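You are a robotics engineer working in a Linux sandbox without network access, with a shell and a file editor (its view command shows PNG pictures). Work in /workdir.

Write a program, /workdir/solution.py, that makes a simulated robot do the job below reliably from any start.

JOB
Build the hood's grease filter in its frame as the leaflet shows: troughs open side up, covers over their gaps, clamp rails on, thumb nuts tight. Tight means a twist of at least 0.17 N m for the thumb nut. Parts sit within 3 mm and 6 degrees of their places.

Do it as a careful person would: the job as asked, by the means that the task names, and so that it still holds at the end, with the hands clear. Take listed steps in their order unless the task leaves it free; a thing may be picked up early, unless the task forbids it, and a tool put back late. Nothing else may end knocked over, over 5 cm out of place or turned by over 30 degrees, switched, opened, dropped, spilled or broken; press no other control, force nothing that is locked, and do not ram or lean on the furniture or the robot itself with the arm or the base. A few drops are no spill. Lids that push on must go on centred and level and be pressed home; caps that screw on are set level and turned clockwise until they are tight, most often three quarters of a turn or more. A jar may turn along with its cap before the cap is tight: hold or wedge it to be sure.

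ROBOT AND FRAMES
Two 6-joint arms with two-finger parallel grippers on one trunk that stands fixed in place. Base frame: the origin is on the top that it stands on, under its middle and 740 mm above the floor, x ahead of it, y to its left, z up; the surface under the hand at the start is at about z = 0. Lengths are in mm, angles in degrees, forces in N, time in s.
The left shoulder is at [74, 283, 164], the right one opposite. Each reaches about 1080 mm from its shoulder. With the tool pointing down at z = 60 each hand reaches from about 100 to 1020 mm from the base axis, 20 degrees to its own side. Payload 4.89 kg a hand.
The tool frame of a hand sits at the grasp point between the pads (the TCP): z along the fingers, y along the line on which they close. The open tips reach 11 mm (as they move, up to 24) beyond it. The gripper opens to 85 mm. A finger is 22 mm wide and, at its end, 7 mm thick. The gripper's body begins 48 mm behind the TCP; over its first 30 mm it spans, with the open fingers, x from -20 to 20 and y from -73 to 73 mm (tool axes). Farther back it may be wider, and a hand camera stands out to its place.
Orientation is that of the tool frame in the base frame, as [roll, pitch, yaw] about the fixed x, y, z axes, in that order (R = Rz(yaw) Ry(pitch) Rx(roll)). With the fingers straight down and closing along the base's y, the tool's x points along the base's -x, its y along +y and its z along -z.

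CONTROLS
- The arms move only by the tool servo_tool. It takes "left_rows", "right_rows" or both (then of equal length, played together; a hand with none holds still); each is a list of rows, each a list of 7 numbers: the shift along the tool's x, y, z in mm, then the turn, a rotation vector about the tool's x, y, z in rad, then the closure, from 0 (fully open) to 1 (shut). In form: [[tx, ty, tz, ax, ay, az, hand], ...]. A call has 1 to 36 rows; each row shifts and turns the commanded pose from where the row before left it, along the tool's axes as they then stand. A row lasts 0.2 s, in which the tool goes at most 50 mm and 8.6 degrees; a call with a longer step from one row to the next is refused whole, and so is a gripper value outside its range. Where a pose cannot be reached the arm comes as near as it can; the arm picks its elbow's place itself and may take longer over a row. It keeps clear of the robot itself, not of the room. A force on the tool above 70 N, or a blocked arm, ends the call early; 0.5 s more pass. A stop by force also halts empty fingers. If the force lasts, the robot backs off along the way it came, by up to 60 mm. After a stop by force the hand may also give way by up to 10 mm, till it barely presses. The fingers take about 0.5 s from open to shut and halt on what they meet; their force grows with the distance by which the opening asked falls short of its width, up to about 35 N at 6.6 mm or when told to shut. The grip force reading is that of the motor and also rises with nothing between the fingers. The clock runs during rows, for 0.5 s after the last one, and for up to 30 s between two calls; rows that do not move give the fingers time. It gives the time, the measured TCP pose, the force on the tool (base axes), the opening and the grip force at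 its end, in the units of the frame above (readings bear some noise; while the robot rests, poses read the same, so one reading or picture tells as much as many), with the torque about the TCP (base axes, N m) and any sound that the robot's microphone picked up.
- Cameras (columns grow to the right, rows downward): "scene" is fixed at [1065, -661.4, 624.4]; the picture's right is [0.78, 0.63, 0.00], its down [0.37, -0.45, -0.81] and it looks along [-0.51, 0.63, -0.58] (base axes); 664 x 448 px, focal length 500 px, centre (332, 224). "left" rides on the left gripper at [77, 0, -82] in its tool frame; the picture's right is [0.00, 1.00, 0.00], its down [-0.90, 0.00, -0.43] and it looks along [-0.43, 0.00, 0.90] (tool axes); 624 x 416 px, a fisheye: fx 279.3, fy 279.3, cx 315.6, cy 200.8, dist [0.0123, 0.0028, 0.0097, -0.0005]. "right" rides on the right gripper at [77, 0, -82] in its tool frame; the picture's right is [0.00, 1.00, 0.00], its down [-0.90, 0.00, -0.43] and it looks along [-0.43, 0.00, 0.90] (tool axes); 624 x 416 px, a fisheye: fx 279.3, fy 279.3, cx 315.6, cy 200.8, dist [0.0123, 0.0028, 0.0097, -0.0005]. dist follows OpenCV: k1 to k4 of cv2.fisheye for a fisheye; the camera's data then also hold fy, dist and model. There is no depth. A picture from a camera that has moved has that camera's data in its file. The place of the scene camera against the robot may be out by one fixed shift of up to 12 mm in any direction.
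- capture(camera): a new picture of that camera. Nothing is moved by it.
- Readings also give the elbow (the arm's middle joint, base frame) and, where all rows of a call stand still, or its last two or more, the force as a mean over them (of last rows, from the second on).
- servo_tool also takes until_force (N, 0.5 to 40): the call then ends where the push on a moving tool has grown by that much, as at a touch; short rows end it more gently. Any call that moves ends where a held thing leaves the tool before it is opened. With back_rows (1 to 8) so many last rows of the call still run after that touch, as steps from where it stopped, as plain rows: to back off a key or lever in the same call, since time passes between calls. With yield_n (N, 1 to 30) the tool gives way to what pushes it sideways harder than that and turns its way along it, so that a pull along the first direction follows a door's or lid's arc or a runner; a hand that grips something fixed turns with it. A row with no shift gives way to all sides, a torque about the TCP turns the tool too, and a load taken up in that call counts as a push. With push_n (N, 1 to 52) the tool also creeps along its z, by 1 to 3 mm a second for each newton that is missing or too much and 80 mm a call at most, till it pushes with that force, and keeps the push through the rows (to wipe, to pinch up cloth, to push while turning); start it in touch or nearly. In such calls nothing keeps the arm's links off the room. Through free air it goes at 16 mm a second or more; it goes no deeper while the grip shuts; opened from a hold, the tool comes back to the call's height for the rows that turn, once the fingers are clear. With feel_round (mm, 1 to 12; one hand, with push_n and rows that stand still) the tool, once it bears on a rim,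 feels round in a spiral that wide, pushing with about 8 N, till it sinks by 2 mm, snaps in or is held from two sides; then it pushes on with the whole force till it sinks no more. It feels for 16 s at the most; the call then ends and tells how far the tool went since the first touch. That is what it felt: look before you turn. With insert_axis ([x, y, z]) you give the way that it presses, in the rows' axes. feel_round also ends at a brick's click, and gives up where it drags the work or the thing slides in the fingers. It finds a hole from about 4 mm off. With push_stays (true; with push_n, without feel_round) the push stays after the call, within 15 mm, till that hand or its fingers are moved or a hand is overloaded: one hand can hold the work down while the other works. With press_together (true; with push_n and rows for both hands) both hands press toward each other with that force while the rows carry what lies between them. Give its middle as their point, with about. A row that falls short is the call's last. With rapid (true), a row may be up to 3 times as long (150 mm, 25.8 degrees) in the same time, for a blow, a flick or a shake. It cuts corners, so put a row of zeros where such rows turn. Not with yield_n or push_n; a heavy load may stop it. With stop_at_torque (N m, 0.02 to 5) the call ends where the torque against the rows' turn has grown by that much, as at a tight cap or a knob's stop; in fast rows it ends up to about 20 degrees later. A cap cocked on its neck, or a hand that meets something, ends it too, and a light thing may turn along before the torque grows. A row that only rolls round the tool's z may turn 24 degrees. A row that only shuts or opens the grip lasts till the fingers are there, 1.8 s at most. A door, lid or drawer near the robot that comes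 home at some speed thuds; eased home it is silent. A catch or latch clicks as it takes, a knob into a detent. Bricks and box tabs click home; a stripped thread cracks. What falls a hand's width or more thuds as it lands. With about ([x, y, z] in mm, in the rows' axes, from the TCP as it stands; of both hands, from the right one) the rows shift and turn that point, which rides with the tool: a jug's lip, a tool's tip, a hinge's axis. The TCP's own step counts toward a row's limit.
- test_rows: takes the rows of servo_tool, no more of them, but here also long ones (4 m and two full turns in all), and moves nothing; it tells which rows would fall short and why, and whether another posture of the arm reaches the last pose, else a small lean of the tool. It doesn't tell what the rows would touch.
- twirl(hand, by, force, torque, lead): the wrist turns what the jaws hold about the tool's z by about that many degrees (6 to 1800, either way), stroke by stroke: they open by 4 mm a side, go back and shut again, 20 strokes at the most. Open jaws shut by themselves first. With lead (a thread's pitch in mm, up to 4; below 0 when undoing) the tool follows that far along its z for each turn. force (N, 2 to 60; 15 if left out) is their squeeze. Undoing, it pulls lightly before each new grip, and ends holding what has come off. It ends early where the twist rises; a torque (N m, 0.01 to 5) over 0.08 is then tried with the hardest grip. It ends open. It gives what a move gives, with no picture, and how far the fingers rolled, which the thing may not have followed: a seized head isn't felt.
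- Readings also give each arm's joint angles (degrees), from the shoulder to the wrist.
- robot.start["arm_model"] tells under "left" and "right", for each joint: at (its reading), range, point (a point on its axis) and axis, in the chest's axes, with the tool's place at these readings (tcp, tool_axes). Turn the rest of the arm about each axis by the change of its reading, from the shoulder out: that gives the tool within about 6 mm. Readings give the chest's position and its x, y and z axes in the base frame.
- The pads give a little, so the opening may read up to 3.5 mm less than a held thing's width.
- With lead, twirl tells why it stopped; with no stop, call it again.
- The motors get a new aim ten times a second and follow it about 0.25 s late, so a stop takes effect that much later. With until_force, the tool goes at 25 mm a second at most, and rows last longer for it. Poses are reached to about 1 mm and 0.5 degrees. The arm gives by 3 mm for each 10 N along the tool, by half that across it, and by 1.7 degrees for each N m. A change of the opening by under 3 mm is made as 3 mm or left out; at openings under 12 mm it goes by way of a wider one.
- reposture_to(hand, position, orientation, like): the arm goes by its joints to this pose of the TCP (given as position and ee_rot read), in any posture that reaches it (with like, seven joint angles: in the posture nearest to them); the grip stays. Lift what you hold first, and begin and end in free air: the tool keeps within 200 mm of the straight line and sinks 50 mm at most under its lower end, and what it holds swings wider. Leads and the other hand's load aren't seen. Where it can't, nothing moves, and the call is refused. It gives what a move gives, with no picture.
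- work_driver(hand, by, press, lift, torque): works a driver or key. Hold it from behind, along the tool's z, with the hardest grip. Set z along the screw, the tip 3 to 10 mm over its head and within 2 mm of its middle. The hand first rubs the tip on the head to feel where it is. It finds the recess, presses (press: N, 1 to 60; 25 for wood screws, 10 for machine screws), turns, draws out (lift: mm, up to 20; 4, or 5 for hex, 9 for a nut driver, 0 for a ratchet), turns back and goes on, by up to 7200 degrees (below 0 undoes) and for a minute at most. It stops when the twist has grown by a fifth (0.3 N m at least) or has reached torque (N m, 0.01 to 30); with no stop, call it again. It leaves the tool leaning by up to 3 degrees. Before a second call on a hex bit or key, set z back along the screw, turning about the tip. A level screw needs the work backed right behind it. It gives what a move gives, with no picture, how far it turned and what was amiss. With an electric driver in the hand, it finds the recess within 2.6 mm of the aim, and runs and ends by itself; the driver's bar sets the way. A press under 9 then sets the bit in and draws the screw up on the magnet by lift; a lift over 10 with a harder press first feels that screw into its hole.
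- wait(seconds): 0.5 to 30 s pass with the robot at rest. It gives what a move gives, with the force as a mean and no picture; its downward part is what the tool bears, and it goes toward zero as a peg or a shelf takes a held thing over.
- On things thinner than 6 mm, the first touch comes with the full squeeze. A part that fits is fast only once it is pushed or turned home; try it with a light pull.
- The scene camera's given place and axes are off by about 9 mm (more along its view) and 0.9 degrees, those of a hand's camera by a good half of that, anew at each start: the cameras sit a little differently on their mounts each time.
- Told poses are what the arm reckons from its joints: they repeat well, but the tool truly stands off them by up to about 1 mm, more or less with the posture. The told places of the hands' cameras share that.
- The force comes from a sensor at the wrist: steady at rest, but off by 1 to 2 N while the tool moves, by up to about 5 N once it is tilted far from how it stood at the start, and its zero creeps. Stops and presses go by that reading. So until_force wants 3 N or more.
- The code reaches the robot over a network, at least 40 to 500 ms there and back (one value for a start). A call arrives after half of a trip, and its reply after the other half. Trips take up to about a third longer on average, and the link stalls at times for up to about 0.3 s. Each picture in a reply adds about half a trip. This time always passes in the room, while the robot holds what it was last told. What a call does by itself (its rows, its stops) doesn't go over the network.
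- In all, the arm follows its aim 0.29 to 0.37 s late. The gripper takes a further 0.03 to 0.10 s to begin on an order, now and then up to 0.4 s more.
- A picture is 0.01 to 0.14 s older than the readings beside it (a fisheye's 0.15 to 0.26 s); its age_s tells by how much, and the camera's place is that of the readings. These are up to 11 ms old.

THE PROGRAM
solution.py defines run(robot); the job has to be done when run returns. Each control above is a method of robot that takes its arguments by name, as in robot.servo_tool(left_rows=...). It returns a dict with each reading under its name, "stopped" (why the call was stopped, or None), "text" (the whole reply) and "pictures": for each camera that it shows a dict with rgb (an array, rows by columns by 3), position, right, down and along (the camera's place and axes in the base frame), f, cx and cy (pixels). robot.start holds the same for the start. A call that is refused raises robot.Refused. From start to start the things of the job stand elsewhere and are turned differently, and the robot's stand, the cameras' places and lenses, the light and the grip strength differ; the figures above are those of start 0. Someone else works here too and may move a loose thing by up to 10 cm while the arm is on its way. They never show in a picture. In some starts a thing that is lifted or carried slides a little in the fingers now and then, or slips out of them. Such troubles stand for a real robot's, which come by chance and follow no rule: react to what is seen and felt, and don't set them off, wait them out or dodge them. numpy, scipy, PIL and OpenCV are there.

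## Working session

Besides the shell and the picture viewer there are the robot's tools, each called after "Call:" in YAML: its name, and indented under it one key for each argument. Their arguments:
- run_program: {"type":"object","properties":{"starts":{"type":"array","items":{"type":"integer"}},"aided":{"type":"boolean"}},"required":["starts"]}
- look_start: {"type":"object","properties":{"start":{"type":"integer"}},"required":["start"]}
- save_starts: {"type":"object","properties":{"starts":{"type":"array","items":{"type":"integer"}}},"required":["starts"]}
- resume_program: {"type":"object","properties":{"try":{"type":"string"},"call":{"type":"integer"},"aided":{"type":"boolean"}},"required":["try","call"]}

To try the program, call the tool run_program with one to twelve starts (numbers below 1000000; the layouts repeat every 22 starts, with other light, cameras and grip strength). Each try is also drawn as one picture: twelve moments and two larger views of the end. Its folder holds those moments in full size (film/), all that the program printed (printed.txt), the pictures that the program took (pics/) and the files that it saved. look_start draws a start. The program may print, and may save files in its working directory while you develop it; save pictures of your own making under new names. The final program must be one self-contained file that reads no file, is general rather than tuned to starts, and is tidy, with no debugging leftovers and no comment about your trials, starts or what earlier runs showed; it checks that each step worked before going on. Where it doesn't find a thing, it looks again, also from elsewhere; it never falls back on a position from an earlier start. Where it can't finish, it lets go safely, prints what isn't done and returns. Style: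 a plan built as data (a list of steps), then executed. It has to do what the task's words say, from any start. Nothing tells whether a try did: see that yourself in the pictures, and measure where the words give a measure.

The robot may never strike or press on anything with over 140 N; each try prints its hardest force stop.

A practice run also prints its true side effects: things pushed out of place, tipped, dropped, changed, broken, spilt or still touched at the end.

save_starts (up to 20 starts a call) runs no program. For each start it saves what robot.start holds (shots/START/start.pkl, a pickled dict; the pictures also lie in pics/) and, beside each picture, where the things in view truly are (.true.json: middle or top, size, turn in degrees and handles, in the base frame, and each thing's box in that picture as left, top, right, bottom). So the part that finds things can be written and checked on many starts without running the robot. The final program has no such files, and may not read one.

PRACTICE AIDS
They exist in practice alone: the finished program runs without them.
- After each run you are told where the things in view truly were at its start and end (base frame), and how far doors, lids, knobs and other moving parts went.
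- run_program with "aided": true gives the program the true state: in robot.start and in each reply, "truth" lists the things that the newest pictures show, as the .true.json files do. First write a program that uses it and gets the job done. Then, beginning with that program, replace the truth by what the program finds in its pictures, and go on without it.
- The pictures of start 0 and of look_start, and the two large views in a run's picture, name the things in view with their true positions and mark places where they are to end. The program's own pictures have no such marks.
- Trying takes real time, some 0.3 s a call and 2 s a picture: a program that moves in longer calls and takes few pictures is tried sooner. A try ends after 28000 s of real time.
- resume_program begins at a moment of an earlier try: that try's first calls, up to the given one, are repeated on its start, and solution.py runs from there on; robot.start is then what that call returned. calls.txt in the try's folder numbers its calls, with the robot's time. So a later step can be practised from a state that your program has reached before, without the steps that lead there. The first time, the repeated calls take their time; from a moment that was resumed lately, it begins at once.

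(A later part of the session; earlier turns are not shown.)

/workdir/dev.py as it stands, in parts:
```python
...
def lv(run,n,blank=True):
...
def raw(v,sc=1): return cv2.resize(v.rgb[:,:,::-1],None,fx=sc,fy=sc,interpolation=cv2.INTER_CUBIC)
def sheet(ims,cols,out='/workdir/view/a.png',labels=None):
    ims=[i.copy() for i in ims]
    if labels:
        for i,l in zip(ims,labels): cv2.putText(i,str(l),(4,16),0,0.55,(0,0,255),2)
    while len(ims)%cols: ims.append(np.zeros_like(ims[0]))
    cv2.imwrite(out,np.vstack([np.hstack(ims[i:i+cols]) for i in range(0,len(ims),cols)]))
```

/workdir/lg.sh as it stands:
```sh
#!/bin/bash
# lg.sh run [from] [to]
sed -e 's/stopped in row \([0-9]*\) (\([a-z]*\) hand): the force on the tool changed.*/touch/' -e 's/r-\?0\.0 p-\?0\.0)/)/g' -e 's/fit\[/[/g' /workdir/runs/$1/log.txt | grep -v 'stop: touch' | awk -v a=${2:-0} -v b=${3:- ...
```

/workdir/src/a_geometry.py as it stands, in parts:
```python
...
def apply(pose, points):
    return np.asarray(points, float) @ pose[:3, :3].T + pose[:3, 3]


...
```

```bash
cd /workdir && sed -n 340,670p src/d_job.py
```

```text
    # troughs, covers and rails

    def grip_on(self, arm, kind, bar):
        """Turns the bar's pose end for end if it is better gripped so; returns the opening for that."""
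        def merit(choice):
            tool = bar.pose @ turn(z=choice[0]) @ kind.grip
            return arm.ease(tool) + 4 * min(self.room(tool, choice[1]), 4) + 0.2 * choice[1]

        angle, opening = max(((angle, opening) for angle in (0, 180) for opening in kind.openings), key=merit)
        bar.pose = bar.pose @ turn(z=angle)
        return opening

    def inspect_bar(self, kind, bar, side):
        """Sees from close by how a bar lies; returns the free seat that it lies in, if any."""
        in_frame, flat = overlap(bar, self.frame), levelled(bar.pose)
        heights = (kind.seats[0][2, 3], 32) if in_frame else (0, BOARD)
        along = [flat @ turn(z=angle) @ turn(y=-kind.peer * in_frame) @ shift(z=75) @ kind.grip for angle in (0, 180)]
        across = [flat @ turn(z=angle) @ grip_at(0, 125) for angle in (90, -90)]
        arm, views, others = self.handiest(along, side), [], self.loose + [self.frame]
        for tools in (along, across):
            arm.travel(max(tools, key=arm.ease), height=95 if in_frame else 115, opening=kind.openings[0])
            views.append(arm.look())
            if in_frame:
                self.refit_frame(views, [bar])
            fit = fit_bar(kind.shape, bar.pose, views, others)
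            note("bar", fit, fit.pose, inv(self.frame.pose) @ fit.pose)
            seat = self.seat_under(kind, fit.pose, 28)
            if seat is not None:
                down = fit_seated_bar(kind.shape, self.frame.pose @ seat, views, others)
                note("down", down, inv(self.frame.pose @ seat) @ down.pose)
                if down.share > max(0.5, fit.share - 0.18) and colours_agree(kind.shape, down.pose, views[0]):
                    bar.pose = shift(z=seat[2, 3]) @ on_bench(down.pose)
                    return seat
            elif fit.holds(0.6) and rests(fit.pose, heights):
                break
            if not arm.reaches(across):
                break
        built = any(gap(self.frame.pose @ part.pose, fit.pose) < 14 for part in self.built)
        plain = fit.holds(0.5 if in_frame else 0.45) and colours_agree(kind.shape, fit.pose, views[0])
        if built or not plain or Thing(kind.shape, fit.pose).corners[:, 2].min() < -6:
            raise Trouble(f"no {kind.shape.name} lies where one was seen")
        bar.pose = resting(fit.pose, heights)
        return None

    def route(self, kind, bar):
        """The arm that moves the bar next, the seat that it takes it to, and the seat that it is meant for.

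        A seat that the arm on the bars' side cannot reach is filled first, by way of one that both reach.
        """
        def ease(side, pose):
            return max(self.arms[side].ease(pose @ turn(z=angle) @ kind.grip) for angle in (0, 180))

        def merit(choice):
            side, seat = choice
            worst = min(ease(side, bar.pose), ease(side, self.frame.pose @ seat))
            return (worst > (OUT_OF_REACH if side == kind.side else -10), seat is goal, side == kind.side, worst)

        beyond = [seat for seat in self.free[kind] if ease(kind.side, self.frame.pose @ seat) == OUT_OF_REACH]
        under = self.seat_under(kind, bar.pose, 25)
        goal = (beyond + ([] if under is None else [under]) + self.free[kind])[0]
        return *max(((side, seat) for side in self.arms for seat in self.free[kind]), key=merit), goal

    def lay_bar(self, kind):
        if self.before is None:
            arm = self.use(kind.side)
            self.before = self.look_from(arm, lookouts(arm)["frame"]), self.frame.pose
        bar, side = self.seek(kind), kind.side
        for _ in range(5):
            lies_in = self.inspect_bar(kind, bar, side)
            side, seat, goal = self.route(kind, bar)
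            if lies_in is goal:
                self.touch(bar)
                return self.build_in(kind, goal, inv(self.frame.pose) @ bar.pose)
            arm = self.use(side)
            opening = self.grip_on(arm, kind, bar)
            self.take(arm, kind, bar, kind.grip, opening)
            seat = max((seat @ turn(z=angle) for angle in (0, 180)), key=lambda seat: sum(
                arm.ease(self.frame.pose @ seat @ shift(x) @ kind.grip) for x in (0, kind.aside[0] + 20)))
            self.set_in(arm, kind, seat, seat[2, 3])
            bar.pose = self.frame.pose @ seat
            arm.let_go(kind.release)
            arm.rise(30)
        raise Trouble(f"the {kind.shape.name} does not stay in its seat")

    # thumb nuts

    def refit_stud(self, seat, views):
        """Shifts the frame so that this stud is just where it shows."""
        pose = self.frame.pose @ shift(*seat[:2, 3])
        fit = refine(STUD, pose, views, (1.5, 1.5, 0.05, 0.02, 0.02, 0.02), (4, 3, 2, 1.5))
        note("stud", fit, inv(pose) @ fit.pose)
        if fit.share > 0.4 and gap(fit.pose, pose) < 2.5:
            self.frame.pose = shift(*(fit.pose - pose)[:2, 3]) @ self.frame.pose

    def stud_at(self, wheel):
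        """The seat of the stud, if any, that a nut with its wheel at this place is on."""
        local = apply(inv(self.frame.pose), wheel)
        return next((seat for seat in NUTS.seats if norm((local - seat[:3, 3])[:2]) < 9 and local[2] > 28), None)

    def inspect_nut(self, arm, nut):
        """Looks at a nut from two sides to see where and which way up it lies; returns the views."""
        place = nut.middle
        pairs = [[tool_at((max(place[0], 310), place[1], 105), yaw + step) for step in (0, side)]
                 for yaw in np.arange(0, 360, 40) + 15 * len(self.failures) for side in (80, -80)]
        views, spots = [], []
        for tool in max(pairs, key=lambda pair: 1.5 * arm.ease(pair[0]) + arm.ease(pair[1])):
            arm.travel(tool, height=105, opening=NUTS.openings[0])
            views.append(arm.look())
            seen = [spot.middle for spot in find_nuts(views[-1], place, 60, place[2])]
            if not seen:
                raise Trouble("no thumb nut lies where one was seen")
            spots.append(min(seen, key=lambda spot: norm(spot - (spots[0] if spots else place))))
        wheel, off = meeting(views, spots)
        seat = self.stud_at(wheel)
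        fit = fit_nut(views, wheel, [self.frame]) if seat is None else fit_screwed_nut(views, self.frame.pose @ seat)
        note("nut", wheel, off, fit, fit and fit.pose)
        if fit is None or off > 6:
            raise Trouble("no thumb nut lies where one was seen")
        nut.pose = resting(shift(*fit.pose[:3, 3]) if tilt(fit.pose) < 4 else fit.pose, (0, BOARD))
        return views

    def nut_grip(self, arm, nut, grips, view):
        """The best of these grips (the tool's pose on the nut, a bonus), and the opening for it."""
        def merit(choice):
            (grip, bonus), opening = choice
            tool = nut.pose @ grip
            tips = apply(tool, np.vstack([halfway(corners[corners[:, 2] > 0]) for corners in hand_boxes(opening)[:5:4]]))
            low = tips[tips[:, 2] < BOARD + 1] * [1, 1, 0] + [0, 0, BOARD]
            on_board = len(low) > 0 and green(view.sample(view.project(low))[0]).any()
            return arm.ease(tool) + 4 * min(self.room(tool, opening), 5) + 0.5 * opening + bonus - 15 * on_board

        (grip, _), opening = max(((grip, opening) for grip in grips for opening in NUTS.openings), key=merit)
        return grip, opening

    def bare_spot(self, arm):
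        for name in ("side", "far", "near"):
            spot = free_board(self.look_from(arm, lookouts(arm)[name]), (500, 320 * arm.sign), 200)
            if spot is not None:
                return spot
        raise Trouble("there is no room to turn a thumb nut over")

    def turn_up(self, arm, nut, view, spot):
        """Takes a nut across its wheel with the tool leaning, tips it towards upright and sets it down on the spot."""
        wheel, lean, floor = apply(nut.pose, [0, 0, WHEEL]), tilt(nut.pose), nut.corners[:, 2].min()
        pitches = np.array([-1, -0.5, 0]) * min(30, 0.4 * lean) if lean > 20 else [25, 30]
        yaws = ({heading(nut.pose[:3, 2]) + 180 + off: -1.5 * abs(off) for off in span(12, 6)} if 20 < lean < 165
                else dict.fromkeys(range(0, 360, 15), 0))
        grips = []
        for yaw, bonus in yaws.items():
            for pitch in pitches:
                tool = tool_at(wheel, yaw) @ turn(y=pitch) @ shift(z=6 - fingertip(NUTS.width))
                lowest = apply(tool, hand_boxes(NUTS.width)[0])[:, 2].min()
                grips.append((inv(nut.pose) @ shift(z=max(0, floor + 1.2 - lowest)) @ tool, bonus - 0.4 * pitch))
        grip, opening = self.nut_grip(arm, nut, grips, view)
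        self.take(arm, NUTS, nut, grip, opening)
        pitch = min(50, lean + np.degrees(np.arcsin(arm.pose[2, 0])))
        wheel = apply(arm.load.pose, [0, 0, WHEEL])
        tool = max((tool_at(spot + [0, 0, 13], yaw) @ turn(y=pitch) @ shift(*-wheel) for yaw in range(0, 360, 30)),
                   key=arm.ease)
        self.set_down(arm, tool, 36)
        nut.pose = shift(*spot)
        self.touch(nut)

    def make_ready(self, arm, nut):
        """Sees to it that the nut stands upright where the upright tool can take it; returns a view of it."""
        spot = None
        for _ in range(5):
            view = self.inspect_nut(arm, nut)[-1]
            if tilt(nut.pose) < 20 and arm.reaches(nut.pose @ turn(z=yaw) @ NUTS.grip for yaw in (0, 90, 180, 270)):
                return view
            spot = self.bare_spot(arm) if spot is None else spot
            self.turn_up(arm, nut, view, spot)
        raise Trouble("the thumb nut does not stay upright")

    def regrip(self, arm, seat, turned):
        """Takes the nut afresh, with the wrist rolled back for a full stroke; returns the twist read before that."""
        arm.set_opening(NUTS.release)
        arm.roll(-STROKE - arm.rolled, 23.5)
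        place = self.frame.pose @ seat @ shift(z=max(0, ON_STUD - seat[2, 3] - turned / 360)) @ NUTS.grip
        arm.align(tool_at(place[:3, 3], yaw_and_swing(arm.pose)[0]), within=0.8)
        unloaded = arm.twist
        arm.set_opening(NUTS.squeeze)
        if abs(arm.width - NUTS.width) > 2.5:
            raise Trouble("the thumb nut is not on its stud")
        return unloaded

    def tighten(self, arm, seat, turned):
        """Runs the nut down in quick strokes, then tightens it by small steps till the twist is reached."""
        while turned < THREAD + 1100:
            rate = 23.5 if turned < THREAD - 400 else 12
            angle, stopped = arm.roll(STROKE - arm.rolled, rate, lead=1.0, stop_at_torque=0.15)
            turned += angle
            note("stroke", turned, stopped, arm.reading("wrist_force"), arm.reading("wrist_torque"), arm.width)
            unloaded = self.regrip(arm, seat, turned)
            for _ in range(15 if stopped else 0):
                turned += arm.roll(3.5, 4)[0]
                note("step", turned, arm.twist - unloaded)
                if abs(arm.twist - unloaded) > TIGHT:
                    arm.set_opening(NUTS.release)
                    return arm.rise(30)
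        raise Trouble("the thumb nut does not come tight")

    def put_on_stud(self, arm, nut, view):
        """Sets an upright nut on a free stud; returns that seat."""
        grip, opening = self.nut_grip(arm, nut, [(turn(z=yaw) @ NUTS.grip, 0) for yaw in range(0, 360, 20)], view)
        nut.pose = nut.pose @ grip @ inv(NUTS.grip)
        self.take(arm, NUTS, nut, NUTS.grip, opening)
        seat = max(self.free[NUTS], key=lambda seat: arm.sign * (self.frame.pose @ seat)[1, 3])
        start = arm.rolled_back(tool_at(apply(self.frame.pose @ seat, [0, 0, 35])), STROKE - 10)
        self.set_in(arm, NUTS, seat @ turn(z=heading((inv(self.frame.pose) @ start)[:3, 0])), ON_STUD)
        arm.load = None
        if tilt(arm.pose) < 178.5:
            self.regrip(arm, seat, 0.0)
        return seat

    def take_up(self, arm, nut, seat):
        """Grips a nut that is already on its stud; returns how far it has been turned."""
        if not any(seat is free for free in self.free[NUTS]):
            raise Trouble("the thumb nut that was seen is tight already")
        self.touch(nut)
        self.frame.pose = shift(*(nut.pose - self.frame.pose @ seat)[:2, 3]) @ self.frame.pose
        tool = arm.rolled_back(nut.pose @ NUTS.grip, STROKE)
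        arm.travel(tool @ shift(z=-APPROACH), opening=NUTS.openings[0])
        arm.feel_towards(tool)
        turned = 360 * np.clip(ON_STUD + 1 - nut.pose[2, 3], 0, 6)
        self.regrip(arm, seat, turned)
        return turned

    def screw_on(self, kind):
        nut = self.seek(kind)
        arm = self.handiest([tool_at((*nut.middle[:2], 40), yaw) for yaw in (0, 90, 180, 270)], kind.side)
        view = self.make_ready(arm, nut)
        seat = self.stud_at(nut.middle)
        if seat is None:
            seat, turned = self.put_on_stud(arm, nut, view), 0.0
        else:
            turned = self.take_up(arm, nut, seat)
        self.tighten(arm, seat, turned)
        nut.pose = self.frame.pose @ seat
        self.inspect_nut(arm, nut)
        off = inv(self.frame.pose @ seat) @ nut.pose
        note("final nut", off)
        if norm(off[:2, 3]) > 4 or abs(off[2, 3]) > 3.5:
            raise Trouble("the thumb nut is not down on its rail")
        self.build_in(kind, seat, seat)

    # carrying out the plan

    def free_hands(self):
        """Puts back what a hand holds, and lifts the hands off the work."""
        for arm in self.arms.values():
            if arm.load:
                if arm.pose[2, 3] < 100:
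                    arm.rise(25)
                self.set_down(arm, arm.load.taken_at, arm.load.width + 8)
            elif arm.pose[2, 3] < 100:
                if arm.reading("grip_force") > 10:
                    arm.set_opening(arm.width + 8)
                arm.rise(105 - arm.pose[2, 3])

    def take_stock(self, lost_at):
        """Notes where a failed attempt has left its part, and forgets where the others lay."""
        self.loose = []
        if self.target is not None:
            self.failures.append(self.target)
        if lost_at is not None:
            self.stray = lost_at
        elif self.handled:
            self.stray, self.loose = self.handled.middle, [self.handled]

    def attempt(self, step, tries=10):
        for trial in range(tries):
            self.target = self.handled = None
            try:
                if trial:
                    self.free_hands()
                    if step.subject in self.free:
                        self.look_again(step.subject)
                step.action(self, step.subject)
                note("DONE", step.name)
                return True
            except (Trouble, self.robot.Refused) as trouble:
                print(f"{step.name}: {trouble}")
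                note("TROUBLE", str(trouble))
                self.take_stock(getattr(trouble, "place", None))
        return False

    def withdraw(self):
        for action in [self.free_hands] + [lambda arm=arm: self.park(arm) for arm in self.arms.values()]:
            try:
                action()
            except (Trouble, self.robot.Refused) as trouble:
                print(f"withdrawing: {trouble}")


@dataclass(frozen=True)
class Step:
    name: str
    action: object
    subject: object


def steps(action, kind):
    return [Step(f"{kind.shape.name} {number + 1}", action, kind) for number in range(len(kind.seats))]


PLAN = [
    Step("survey by the left hand", Job.survey, "left"),
    Step("look at the leaflet", Job.locate_leaflet, "left"),
    Step("survey by the right hand", Job.survey, "right"),
    *steps(Job.lay_bar, TROUGHS),
    *steps(Job.lay_bar, COVERS),
    *steps(Job.lay_bar, RAILS),
    Step("second look at the leaflet", Job.locate_leaflet, "right"),
    *steps(Job.screw_on, NUTS),
]


def run(robot):
    job = Job(robot)
    for index, step in enumerate(PLAN):
        if not job.attempt(step):
            print("Not done:", ", ".join(step.name for step in PLAN[index:]))
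            break
    job.withdraw()
```

```bash
cd /workdir && cat t44.py t21.py t40.py lgd.sh ed.py; ls runs | tail -30; nproc; cat runs/017_start1113/printed.txt | head -40
```

```text
from t43 import *
from t7 import r
def case(run,name,n,bef,aft,tool):
    v,b=lv(run,aft),lv(run,bef)
    T=[t for t in v.truth if name in t['name'] and 'board' not in t['name'] and all(norm(np.array(t['centre'])-apply(v.frame.pose@q,SH[a].middle))>7 for a,q in v.d['built'])]
    old=[np.array(t['centre']) for t in b.truth if name in t['name']]
    T=[t for t in T if all(norm(o-t['centre'])>5 for o in old)] or T
    t=min(T,key=lambda t:norm(np.array(t['centre'][:2])-tool[:2,3]))
    j=Job(r); j.frame=v.frame; j.before=(b,b.frame.pose); j.built=[Thing(SH[a],q) for a,q in v.d['built']]
    return v,b,t,j,{'trough':TROUGH,'cover':COVER,'clamp':RAIL}[name]
def err(pose,shape,t):
    m=apply(pose,shape.middle); e=(turn(z=-t['yaw'])[:3,:3]@(m-t['centre'])); return np.r_[e,(heading(pose[:3,0])-t['yaw']+90)%180-90]
if __name__=='__main__':
  for d in D:
    if d[1]=='thumb': continue
    v,b,t,j,shape=case(*d); centre=np.r_[np.clip(v.pose[0,3]+60,420,520),v.pose[1,3]]
    s=''
    for z in (8,30):
        P=sweep(v,shape,centre,240,z,60)
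        k=[i for i,p in enumerate(P) if (abs(err(p,shape,t))<(20,12,99,6)).all()]
        s+=' z%d:'%z
        if k: p=P[k[0]]; f=refine(shape,p,[v],[10,5,6,3,4,3]); s+='#%d col%d fit %.2f/%.2f new %.2f'%(k[0],colours_agree(shape,p,v),f.lengthwise,f.crosswise,j.newness(Thing(shape,f.pose),v))
    print(d[0][9:],d[1][:5],d[4],t['centre'],'tilt',t['tilt'],s)
from dev import *
import re
def poseof(txt):
    m=[float(x) for x in re.findall(r'-?\d+\.?\d*',txt)]
    return shift(*m[:3])@turn(z=m[3])@turn(y=m[5])@turn(x=m[4])
def events(pat,tag):
    for run in sorted(glob.glob('runs/'+pat)):
        for l in open(run+'/log.txt'):
            w=l.split()
            if len(w)>3 and w[3]==tag: yield os.path.basename(run),int(w[1][1:]),l,re.findall(r'\([^)]*\)',l)
def kind_of(v):
    nb=len(v.d['built']); return TROUGHS if nb<4 else COVERS if nb<7 else RAILS if nb<9 else NUTS
if __name__=='__main__':
  for run,n,l,ps in events('01[13]_*','bar'):
    v=lv(run,n); k=kind_of(v); pose=poseof(ps[0])
    if float(l.split()[6][:-1])<0.55: continue
    colours, clear = v.sample(v.project(apply(pose, k.shape.steel)))
    red, green_, blue = np.log(colours[clear] + 8).T
    steel = (red - green_ > -0.13) & (red - blue < 0.27)
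    h=np.median(v.sample(v.project(apply(pose, RAIL.black)))[0].max(1))
    if k is RAILS or steel.mean()<0.9 or not colours_agree(k.shape,pose,v): print(run,n,k.shape.name,'%.2f'%steel.mean(),np.median(red-green_).round(2),np.median(red-blue).round(2),int(h),int(np.median(colours.max(1))),colours_agree(k.shape,pose,v))
from t37 import *
from t7 import r
note=lambda *a:None
import dev; dev.note=note
tot=collections.Counter()
for run,n,nb in lookviews(sys.argv[1]):
    if nb>=9: continue
    v=lv(run,n); k=kind_of(v); j=Job(r); j.frame=v.frame
    j.built=[Thing(SH[a],b) for a,b in v.d['built']]
    first=next((m for m in range(1,n+1) if (lambda d:len(d['built'])==nb and d['side']==v.d['side'] and d['mount'] is not None and norm(d['tool'][:3,3]-v.d['tool'][:3,3])<4 and abs(d['tool'][1,3]-40)<4)(pickle.load(open(f'runs/{run}/v%03d.pkl'%m,'rb')))),None)
    if first and first<n: b=lv(run,first); j.before=(b,b.frame.pose); j.stray=np.zeros(3)
    j.scan(k,v)
    name={TROUGHS:'trough',COVERS:'cover',RAILS:'rail'}[k]
    T=[t for t in v.truth if name in t['name'] and 'board' not in t['name']]
    L=[b for b in j.loose if b.shape is k.shape]
    good=[b for b in L if any(norm(b.middle[:2]-t['centre'][:2])<22 for t in T)]
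    miss=[t['centre'] for t in loose_truth(v,name) if not any(norm(b.middle[:2]-t['centre'][:2])<22 for b in L)]
    tot['good']+=len(good); tot['false']+=len(L)-len(good)
    if len(L)>len(good) or (miss and abs(v.d['tool'][1,3])>100) or any(b.sure<.72 for b in good): print(run[9:],n,name,v.d['tool'][:3,3].round(),['%.2f'%b.sure for b in good],'FALSE',[(b.middle.round().tolist(),round(b.sure,2),round(j.newness(b,v),2)) for b in L if b not in good],'miss',miss)
print(tot)
#!/bin/bash
W=${W:-175} ./lg.sh "$@" | grep -v "stroke\|step \|frame \[\|  real\| pre \[0.[6-9]\| pre \[1\| held \[0.[6-9]\| held \[1\| stud " | sed -e 's/\.[0-9]\([ )]\)/\1/g'
def edit(p,pairs):
    p='/workdir/src/'+p; s=open(p).read()
    for a,b in pairs:
        assert s.count(a)==1,(s.count(a),a)
        s=s.replace(a,b)
    open(p,'w').write(s)
013_start121
013_start122
013_start125
013_start131
014_start14
015_start1100
015_start1103
015_start1105
015_start1106
015_start1109
015_start1110
015_start1111
015_start1112
015_start1114
015_start1116
015_start1118
015_start1119
016_start14
017_start1101
017_start1102
017_start1104
017_start1107
017_start1108
017_start1113
017_start1115
017_start1117
017_start1120
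017_start1121
017_start1125
017_start1141
2
trough 2: the trough has left the right hand
trough 2: no trough lies where one was seen
cover 1: the cover has left the left hand
cover 2: no cover lies where one was seen
cover 3: the cover has left the left hand
clamp rail 2: the clamp rail has left the left hand
thumb nut 1: the thumb nut has left the right hand
thumb nut 1: the thumb nut is not well in the fingers
thumb nut 1: the thumb nut is not well in the fingers
thumb nut 1: the thumb nut is not well in the fingers
thumb nut 2: the thumb nut has left the right hand
```

```bash
cd /workdir && time python3 t45.py
```

```text
1101 troug 19 tilt  0 share 0.81 [ 2. -9. 10.] ('0.38/0.63', [4.0, 1.0, -10.0, 5.0], 1) 0.7s
1101 cover 46 tilt 12 share 0.67 [ 7. -1. -4.] ('0.88/0.67', [4.0, 0.0, 11.0, -3.0], 6) 0.6s
1102 troug 19 tilt  0 share 0.75 [ 3. -1.  1.] ('0.82/0.92', [2.0, 1.0, 7.0, -0.0], 2) 0.8s
1102 cover 50 tilt  9 share 0.66 [-4. -0.  0.] ('1.00/1.00', [-5.0, -3.0, 13.0, 2.0], 2) 0.6s
1102 cover 67 tilt  1 share 0.77 [-6. -4.  1.] ('1.00/1.00', [2.0, 4.0, -8.0, -2.0], 5) 0.6s
1102 clamp 89 tilt  0 share 0.57 [-2.  1. -1.] ('0.71/0.83', [1.0, 1.0, -2.0, -0.0], 1) 0.7s
1104 troug 13 tilt  1 share 0.79 [14.  2.  4.] ('0.74/0.81', [-4.0, -2.0, -8.0, -1.0], 6) 0.7s
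1104 cover 52 tilt 13 share 0.74 [11.  0. -4.] ('0.87/0.86', [-0.0, 0.0, 1.0, 0.0], 12) 0.6s
1104 cover 63 tilt  8 share 0.59 [-9.  3. -3.] ('0.88/0.97', [-2.0, 0.0, -3.0, -1.0], 2) 0.6s
1107 troug 31 tilt 12 share 0.71 [23. -0. -1.] ('0.82/0.95', [-3.0, -2.0, -6.0, -0.0], 11) 0.7s
1107 cover 51 tilt  3 share 0.56 [-0. -3.  1.] ('0.94/0.89', [-3.0, 4.0, 12.0, -1.0], 7) 0.6s
1107 cover 87 tilt  1 share 0.78 [-2. -4.  1.] ('1.00/0.97', [2.0, 1.0, -5.0, -0.0], 3) 0.6s
1107 clamp 98 tilt  7 share 0.59 [-48.   0.   2.] ('0.81/0.89', [4.0, -1.0, -5.0, 1.0], 6) 0.7s
1108 troug 25 tilt 10 share 0.72 [2. 2. 1.] ('0.77/0.68', [2.0, 3.0, 7.0, -0.0], 12) 0.8s
1108 cover 49 tilt  8 share 0.65 [-1.  3.  2.] ('0.88/0.81', [-3.0, 3.0, 17.0, -1.0], 10) 0.6s
1108 clamp 76 tilt  4 share 0.50 [-10.   2.   1.] ('0.55/0.64', [-0.0, -0.0, -1.0, 1.0], 4) 0.8s
1113 troug 19 tilt 11 share 0.84 [3. 6. 6.] ('0.77/0.94', [-3.0, 2.0, 9.0, -0.0], 11) 0.7s
1113 cover 48 tilt  6 share 0.61 [-5.  2. -3.] ('0.81/0.75', [0.0, -2.0, 2.0, -0.0], 5) 0.6s
1113 cover 69 tilt 13 share 0.83 [-2. -0.  2.] ('1.00/1.00', [2.0, 2.0, -11.0, -1.0], 15) 0.6s
1113 clamp 91 tilt 15 share 0.72 [-21.  -6.  -1.] ('0.80/0.72', [-4.0, -1.0, 7.0, 1.0], 13) 0.7s
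1115 troug 17 tilt  3 share 0.49 [20. -2.  0.] ('0.87/0.84', [2.0, 2.0, 5.0, 0.0], 5) 0.8s
1115 cover 71 tilt  3 share 0.68 [-4. -2.  0.] ('0.94/0.92', [-1.0, 0.0, 6.0, -0.0], 4) 0.7s
1117 troug 25 tilt 13 share 0.75 [-2. -0. -2.] ('0.80/1.00', [1.0, 1.0, 1.0, -0.0], 12) 0.9s
1117 cover 49 tilt  3 share 0.63 [ 3. -0.  1.] ('0.85/0.75', [1.0, -0.0, -8.0, 1.0], 1) 0.7s
1117 cover 93 tilt  4 share 0.89 [-3. -6.  1.] ('0.97/1.00', [-0.0, 2.0, -8.0, -2.0], 8) 0.7s
1117 clamp 118 tilt  9 share 0.85 [-3. 11.  3.] ('0.95/0.83', [1.0, 2.0, -1.0, -1.0], 8) 0.8s
1120 troug 30 tilt 14 share 0.82 [-4.  3.  4.] ('0.76/0.94', [0.0, 0.0, 1.0, -0.0], 13) 0.8s
1120 cover 50 tilt  8 share 0.70 [-4.  0. -1.] ('0.81/0.86', [3.0, -4.0, 10.0, 2.0], 14) 0.7s
1121 troug 31 tilt  4 share 0.68 [14.  1.  0.] ('0.88/0.97', [2.0, 1.0, 0.0, 0.0], 10) 0.9s
1121 cover 43 tilt  0 share 0.60 [-0.  1. -2.] ('0.92/0.97', [-2.0, -3.0, 14.0, 2.0], 6) 0.7s
1121 cover 55 tilt  0 share 0.71 [-4.  2.  1.] ('0.89/0.78', [-5.0, -1.0, 7.0, -2.0], 11) 0.7s
1125 troug 31 tilt 14 share 0.82 [13. -1.  4.] ('0.79/0.57', [-1.0, -13.0, 16.0, -3.0], 12) 0.7s
1125 cover 50 tilt 16 share 0.72 [5. 3. 4.] ('0.99/0.86', [-1.0, 0.0, -0.0, -0.0], 10) 0.7s
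1125 cover 62 tilt  0 share 0.57 [-4. -1.  3.] ('0.90/0.69', [-2.0, -3.0, 11.0, -2.0], 8) 0.7s
1125 clamp 74 tilt  6 share 0.57 [ 135. -300.    1.] ('0.33/0.27', [97.0, -292.0, 13.0, 3.0], 15) 0.9s
1141 troug 20 tilt 12 share 0.64 [24. -2. -4.] ('0.88/0.94', [-8.0, 1.0, -18.0, -0.0], 9) 0.8s
1141 cover 56 tilt  0 share 0.50 [-5. -2. -1.] ('0.92/0.81', [-2.0, -4.0, 9.0, -2.0], 9) 0.7s
1141 cover 71 tilt  0 share 0.52 [-5. -1.  0.] ('0.94/0.78', [-1.0, -1.0, 1.0, -0.0], 1) 0.7s
real	0m28.314s
user	0m28.457s
sys	0m0.260s
```

```bash
cd /workdir && ls -d src_v*; diff src_v3/b_vision.py src/b_vision.py; cat t37.py | head -40; cat dev.py | head -50
```

```text
src_v1
src_v2
src_v3
62a63,70
>     def differs(self, points, earlier, moves):
>         """The share of the points whose colour has changed since an earlier view, by whichever of these moves."""
>         now, clear = self.sample(self.project(points))
>         then, was_clear = earlier.sample(earlier.project(np.array([apply(move, points) for move in moves])))
>         exposed = then * np.median(self.image[::8, ::8] / (earlier.image[::8, ::8] + 1))
>         off = np.maximum(np.minimum(then, exposed) - now, now - np.maximum(then, exposed)).max(2)
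>         return (clear & was_clear & (off > 22)).mean(1).min()
> 
283,284c291,292
< def tipped(shape, pose, rolls=(-11, 11), pitches=(0,)):
<     return [pose @ shift(*shape.middle) @ turn(roll, pitch) @ shift(*-shape.middle) for roll in rolls for pitch in pitches]
---
> def tipped(pose, rolls=(-13, 13), pitches=(0,)):
>     return [pose @ turn(roll, pitch) for roll in rolls for pitch in pitches]
291,297c299,306
<         if colours_agree(shape, pose, view):
<             fit = refine(shape, pose, [view], [10, 5, 3, 1, 1, 3])
<             if not fit.holds(0.65):
<                 fit = best_fit([fit] + [refine(shape, start, [view], [10, 5, 6, 3, 4, 3])
<                                         for start in tipped(shape, pose) + tipped(shape, pose, (0,), (-14, 14))])
<             if fit.holds(0.4):
<                 things.append(Thing(shape, fit.pose, (fit.lengthwise + fit.crosswise) / 2))
---
>         starts = [start for start in [pose] + tipped(pose) + tipped(pose, (0,), (-14, 14))
>                   if colours_agree(shape, start, view)]
>         fits = [refine(shape, pose, [view], [10, 5, 3, 1, 1, 3])] if starts and starts[0] is pose else []
>         if not best_fit(fits).holds(0.65):
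>             fits += [refine(shape, start, [view], [10, 5, 6, 3, 4, 3]) for start in starts if start is not pose]
>         fit = best_fit(fits)
>         if fit.holds(0.4) and colours_agree(shape, fit.pose, view):
>             things.append(Thing(shape, fit.pose, (fit.lengthwise + fit.crosswise) / 2))
315c324
<     flats, slants = [levelled(pose)], [pose] + tipped(shape, levelled(pose))
---
>     flats, slants = [levelled(pose)], [pose] + tipped(levelled(pose))
318c327
<         slants += [start for flat in flats for start in tipped(shape, flat, span(16, 16), span(18, 9))]
---
>         slants += [start for flat in flats for start in tipped(flat, span(16, 16), span(18, 9))]
from t21 import *
import collections
def lookviews(pat='015_*'):
    for run in sorted(glob.glob('runs/'+pat)):
        run=os.path.basename(run)
        for r,n,l,ps in events(run,'scan'):
            d=pickle.load(open(f'runs/{run}/v%03d.pkl'%n,'rb'))
            yield run,n,len(d['built'])
def loose_truth(v,name):
    return [t for t in v.truth if name in t['name'] and 'board' not in t['name'] and (abs(apply(inv(v.frame.pose),t['centre'])[:2])>150).any()]
if __name__=='__main__':
    tot=collections.Counter(); t0=time.time()
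    for run,n,nb in lookviews():
        if not 4<=nb<9: continue
        v=lv(run,n); centre = np.r_[np.clip(v.pose[0, 3] + 60, 420, 520), v.pose[1, 3]]
        found=[b for b in find_bars(RAIL,v,centre,240,BOARD) if not overlap(b,v.frame)]
        T=loose_truth(v,'rail'); s=''
        for t in T:
            m=[b.sure for b in found if norm(b.middle[:2]-t['centre'][:2])<20]
            s+=' [%.0f %.0f t%d: %s]'%(*t['centre'][:2],t['tilt'],'%.2f'%max(m) if m else '--'); tot['n']+=1; tot['hit']+=bool(m); tot['good']+=bool(m) and max(m)>0.7
        false=[b for b in found if all(norm(b.middle[:2]-t['centre'][:2])>=20 for t in T)]; tot['false']+=len(false)
        print(run[9:],n,v.d['tool'][:3,3].round(),s,['%.0f %.0f %.2f'%(*b.middle[:2],b.sure) for b in false])
    print(tot,time.time()-t0)
import sys,glob,json,pickle,time,os
src=''.join(open(f).read() for f in sorted(glob.glob('/workdir/src/[a-z]_*.py')))
exec(compile(src,'sol','exec'))
np.set_printoptions(suppress=True,linewidth=200,precision=2)
from mont import mont
NOM=np.eye(4);NOM[:3,:3]=np.array([[0,1,0],[-.9027,0,-.4304],[-.4304,0,.9027]]).T;NOM[:3,3]=77,0,-81.8
def mkview(pic,mount=np.eye(4),width=85):
    v=View(pic,mount,np.eye(4),width); return View(pic,mount,v.told@inv(NOM),width)
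def pk(f,mount=np.eye(4),width=None):
    r=pickle.load(open(f,'rb')); h,p=list(r['pictures'].items())[0]
    v=mkview(p,mount,width or r.get(h+'_width',85)); v.truth=r.get('truth',[]); v.hand=h; return v
def draw(v,things,sc=2,crop=None,mask=False,others=()):
    im=v.image.clip(0,255).astype(np.uint8)[:,:,::-1].copy()
    if mask: im[v.clear==0,0]=140
    im=cv2.resize(im,None,fx=sc,fy=sc,interpolation=cv2.INTER_CUBIC)
    for k,t in enumerate(things):
        P,_=v.visible(t.shape,inv(v.pose)@t.pose,[o for o in list(things)+list(others) if o is not t])
        if len(P):
          for u in (v.project(apply(t.pose,P))+.5)*sc-.5: cv2.circle(im,(int(round(u[0])),int(round(u[1]))),0 if sc>3 else 1,[(0,0,255),(255,0,0),(255,0,255),(0,160,0)][k%4],-1)
    return im if crop is None else im[max(0,crop[1]*sc):crop[3]*sc,max(0,crop[0]*sc):crop[2]*sc]
def show(p): return '(%.1f %.1f %.1f yaw %.1f tilt %.1f)'%(*p[:3,3],heading(p[:3,0]),tilt(p))
def truth(s):
    T={}
    for f in glob.glob(f'/workdir/shots/{s%22}/pics/*.true.json'):
        t=json.load(open(f)); t=t if isinstance(t,list) else t.get('things',t)
        for x in t:
            if 'centre' in x: T[(x['name'],tuple(x['centre']))]=x
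    return list(T.values())
RUNS={int(d.split('start')[1]):d for d in sorted(glob.glob('/workdir/runs/00[78]_*'))}
SH={s.name:s for s in (FRAME,TROUGH,COVER,RAIL,NUT)}
def lv(run,n,blank=True):
    d=pickle.load(open(glob.glob(f'/workdir/runs/{run}')[0]+'/v%03d.pkl'%n,'rb')); p=dict(d['pic']); p['rgb']=cv2.imdecode(d['png'],1)
    v=View(p,np.eye(4) if d['mount'] is None else d['mount'],d['tool'],d['width']); v.d=d; v.rgb=p['rgb']; v.truth=d['truth'] or []
    sh=FRAME
    for nme,q in d['built']: sh=sh.holding(SH[nme],q)
    v.frame=None if d['frame'] is None else Thing(sh,d['frame'])
    v.held=d['load'] and Thing(SH[d['load'][0]],d['tool']@d['load'][1])
    v.loose=[Thing(SH[a],b) for a,b in d['loose']]
    return v
def raw(v,sc=1): return cv2.resize(v.rgb[:,:,::-1],None,fx=sc,fy=sc,interpolation=cv2.INTER_CUBIC)
def sheet(ims,cols,out='/workdir/view/a.png',labels=None):
    ims=[i.copy() for i in ims]
    if labels:
        for i,l in zip(ims,labels): cv2.putText(i,str(l),(4,16),0,0.55,(0,0,255),2)
    while len(ims)%cols: ims.append(np.zeros_like(ims[0]))
    cv2.imwrite(out,np.vstack([np.hstack(ims[i:i+cols]) for i in range(0,len(ims),cols)]))
```

```bash
cd /workdir && for s in 1113; do ./lgd.sh 017_start$s 0 9999 | tail -60; done
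```

```text
c297 p84 t601 set -0.14 [-0.6, 0.6, -2.6] [-0.08, -0.06, 0.03]
c301 p85 t606 bar [0.68 0.69 0.68] (476 -118 33 y178 r0 p2) (-121 0 32 y90 r0 p2)
c301 p85 t606 down [0.74 0.63 0.70] (0 0 -0 y0 r0 p0)
c301 p85 t606 DONE clamp rail 1
c306 p87 t617 scan clamp(570 306 7 y90 r-0 p0)0.86
c308 p88 t622 bar [0.80 0.81 0.80] (569 307 7 y90 ) (307 -78 7 y2 )
c315 p89 t633 grip 0.64 12.00
c318 p89 t639 INJECT clamp rail 0.73 (492 119 126 y-166 r180 p0) (117 -7 126 y105 r180 p0)
c318 p89 t639 TROUBLE the clamp rail has left the left hand
c320 p90 t641 scan clamp(511 165 23 y21 r-13 p5)0.76
c322 p91 t644 scan clamp(511 167 18 y21 r-13 p4)1.21
c324 p92 t648 bar [0.78 0.63 0.72] (511 165 25 y21 r-12 p5) (164 -26 25 y-66 r-12 p5)
c326 p93 t653 bar [0.82 0.60 0.73] (510 165 26 y21 r-13 p6) (163 -26 26 y-66 r-13 p6)
c332 p94 t674 grip 0.65 12.00
c341 p96 t689 set -0.17 [-0.2, 0.0, -2.6] [0.01, 0.0, 0.02]
c345 p97 t694 bar [0.67 0.55 0.63] (484 123 32 y178 ) (120 -0 31 y90 )
c345 p97 t694 down [0.68 0.54 0.63] (-0 0 -0 y0 r0 p0)
c345 p97 t694 DONE clamp rail 2
c348 p98 t705 leaflet (301 -2 0 y92 )
c348 p98 t705 DONE second look at the leaflet
c350 p99 t712 scan thumb(685 -214 4 y0 )1.00 thumb(688 -348 4 y0 )1.00 thumb(662 -34 4 y0 )1.00
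c354 p101 t720 nut [661.92, -35.06, 14.06] 0.39 [0.94 0.92 0.93] (662 -35 1 y-90 r0 p-0)
c361 p102 t732 grip 0.42 23.20
c364 p102 t740 INJECT thumb nut 0.58 (585 -80 110 y-112 r-180 p-0) (-79 -108 109 y159 r180 p-0)
c364 p102 t740 TROUBLE the thumb nut has left the right hand
c366 p103 t744 scan thumb(685 -214 4 y0 )1.00 thumb(689 -349 4 y0 )1.00 thumb(599 -74 4 y0 )0.98
c368 p104 t747 scan thumb(683 -214 4 y0 )1.00 thumb(602 -79 4 y0 )1.00
c372 p106 t755 nut [595.43, -74.89, 28.42] 0.21 [0.92 0.88 0.89] (593 -75 15 y180 r-0 p-7)
c379 p107 t772 grip 1.33 31.30
c380 p107 t774 TROUBLE the thumb nut is not well in the fingers
c383 p108 t780 scan thumb(598 -75 4 y0 )1.00 thumb(685 -215 4 y0 )1.00 thumb(689 -350 4 y0 )1.00
c385 p109 t783 scan thumb(602 -80 4 y0 )1.00 thumb(683 -214 4 y0 )1.00
c389 p111 t791 nut [594.59, -76.11, 26.94] 0.37 [0.84 0.87 0.86] (592 -76 15 y-88 r-7 p-1)
c396 p112 t808 grip 0.57 29.70
c397 p112 t810 TROUBLE the thumb nut is not well in the fingers
c401 p113 t817 scan thumb(685 -215 4 y0 )1.00 thumb(689 -350 4 y0 )1.00 thumb(596 -75 4 y0 )0.96
c407 p116 t827 scan thumb(600 -66 4 y0 )1.00 thumb(684 -214 4 y0 )1.00 thumb(690 -355 4 y0 )1.00 thumb(537 -490 4 y0 )0.99
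c411 p118 t836 nut [592.5, -76.07, 29.56] 0.06 [0.74 0.91 0.87] (591 -75 15 y-89 r-7 p0)
c418 p119 t853 grip 0.46 29.70
c419 p119 t854 TROUBLE the thumb nut is not well in the fingers
c423 p120 t862 scan thumb(685 -215 4 y0 )1.00 thumb(689 -350 4 y0 )1.00 thumb(596 -75 4 y0 )0.97
c425 p121 t865 scan thumb(598 -79 4 y0 )1.00 thumb(684 -214 4 y0 )1.00
c429 p123 t874 nut [684.56, -214.38, 14.0] 0.41 [0.94 0.91 0.92] (684 -214 1 y0 r-0 p0)
c431 p124 t880 pre [0.56 0.72 0.67] (-0 0 0 y0 )
c436 p124 t888 grip 0.62 23.20
c446 p126 t906 set -0.25 [-0.5, 0.2, 0.1] [-0.02, -0.06, 0.02]
c448 p126 t909 DONE thumb nut 1
c452 p128 t916 nut [692.5, -354.89, 12.0] 0.00 [0.96 0.96 0.96] (692 -354 0 y0 r1 p0)
c460 p129 t931 grip 0.39 23.20
c463 p129 t938 INJECT thumb nut 0.60 (459 -188 108 y-62 r179 p0) (-192 9 108 y-150 r179 p0)
c463 p129 t938 TROUBLE the thumb nut has left the right hand
c465 p130 t943 scan thumb(603 -71 4 y0 )1.00 thumb(535 -486 4 y0 )0.90 thumb(693 -209 4 y0 )0.74
c471 p133 t953 scan thumb(538 -490 4 y0 )0.95 thumb(600 -63 4 y0 )0.92 thumb(694 -208 4 y0 )0.71
c475 p135 t961 nut [697.77, -208.08, 14.26] 1.43 [0.70 0.78 0.75] (700 -216 13 y-81 r-178 p89)
c485 p137 t981 grip 0.59 23.20
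c496 p139 t1004 nut [464.28, -299.85, 22.89] 0.26 [0.98 0.93 0.95] (464 -300 9 y90 r0 p1)
c504 p140 t1017 grip 0.64 24.80
c515 p142 t1039 set -0.90 [0.4, 0.5, -0.1] [-0.01, 0.09, 0.02]
c517 p142 t1042 DONE thumb nut 2
c519 p142 t1050 END real 6494 cpu 106
```

```bash
cd /workdir && cat > t46.py <<'E'
from t21 import *
vs=[lv('017_start1113',n) for n in (105,106,107,112)]
sheet([raw(v) for v in vs],2)
for v in vs: print(v.d['tool'][:3,3].round(), [ (t['centre'],t.get('tilt'),t.get('yaw')) for t in v.truth if 'nut' in t['name']], apply(inv(v.frame.pose),[591,-76,22]))
E
python3 t46.py
```

```text
[603. -79. 104.] [([692.0, -355.0, 8.0], 0, 51.0), ([684.0, -214.0, 8.0], 0, -111.0), ([594.0, -75.0, 22.0], 7, 156.0), ([538.0, -490.0, 8.0], 0, 135.0)] [ -73.8  -113.59   22.  ]
[602. -79. 106.] [([692.0, -355.0, 8.0], 0, 51.0), ([684.0, -214.0, 8.0], 0, -111.0), ([594.0, -75.0, 22.0], 7, 156.0), ([538.0, -490.0, 8.0], 0, 135.0)] [ -73.8  -113.59   22.  ]
[599. -76.  61.] [([692.0, -355.0, 8.0], 0, 51.0), ([684.0, -214.0, 8.0], 0, -111.0), ([594.0, -75.0, 22.0], 7, 156.0), ([538.0, -490.0, 8.0], 0, 135.0)] [ -73.8  -113.59   22.  ]
[597. -76.  60.] [([692.0, -355.0, 8.0], 0, 51.0), ([684.0, -214.0, 8.0], 0, -111.0), ([593.0, -75.0, 22.0], 7, 155.0), ([538.0, -490.0, 8.0], 0, 135.0)] [ -73.79 -114.84   22.  ]
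```

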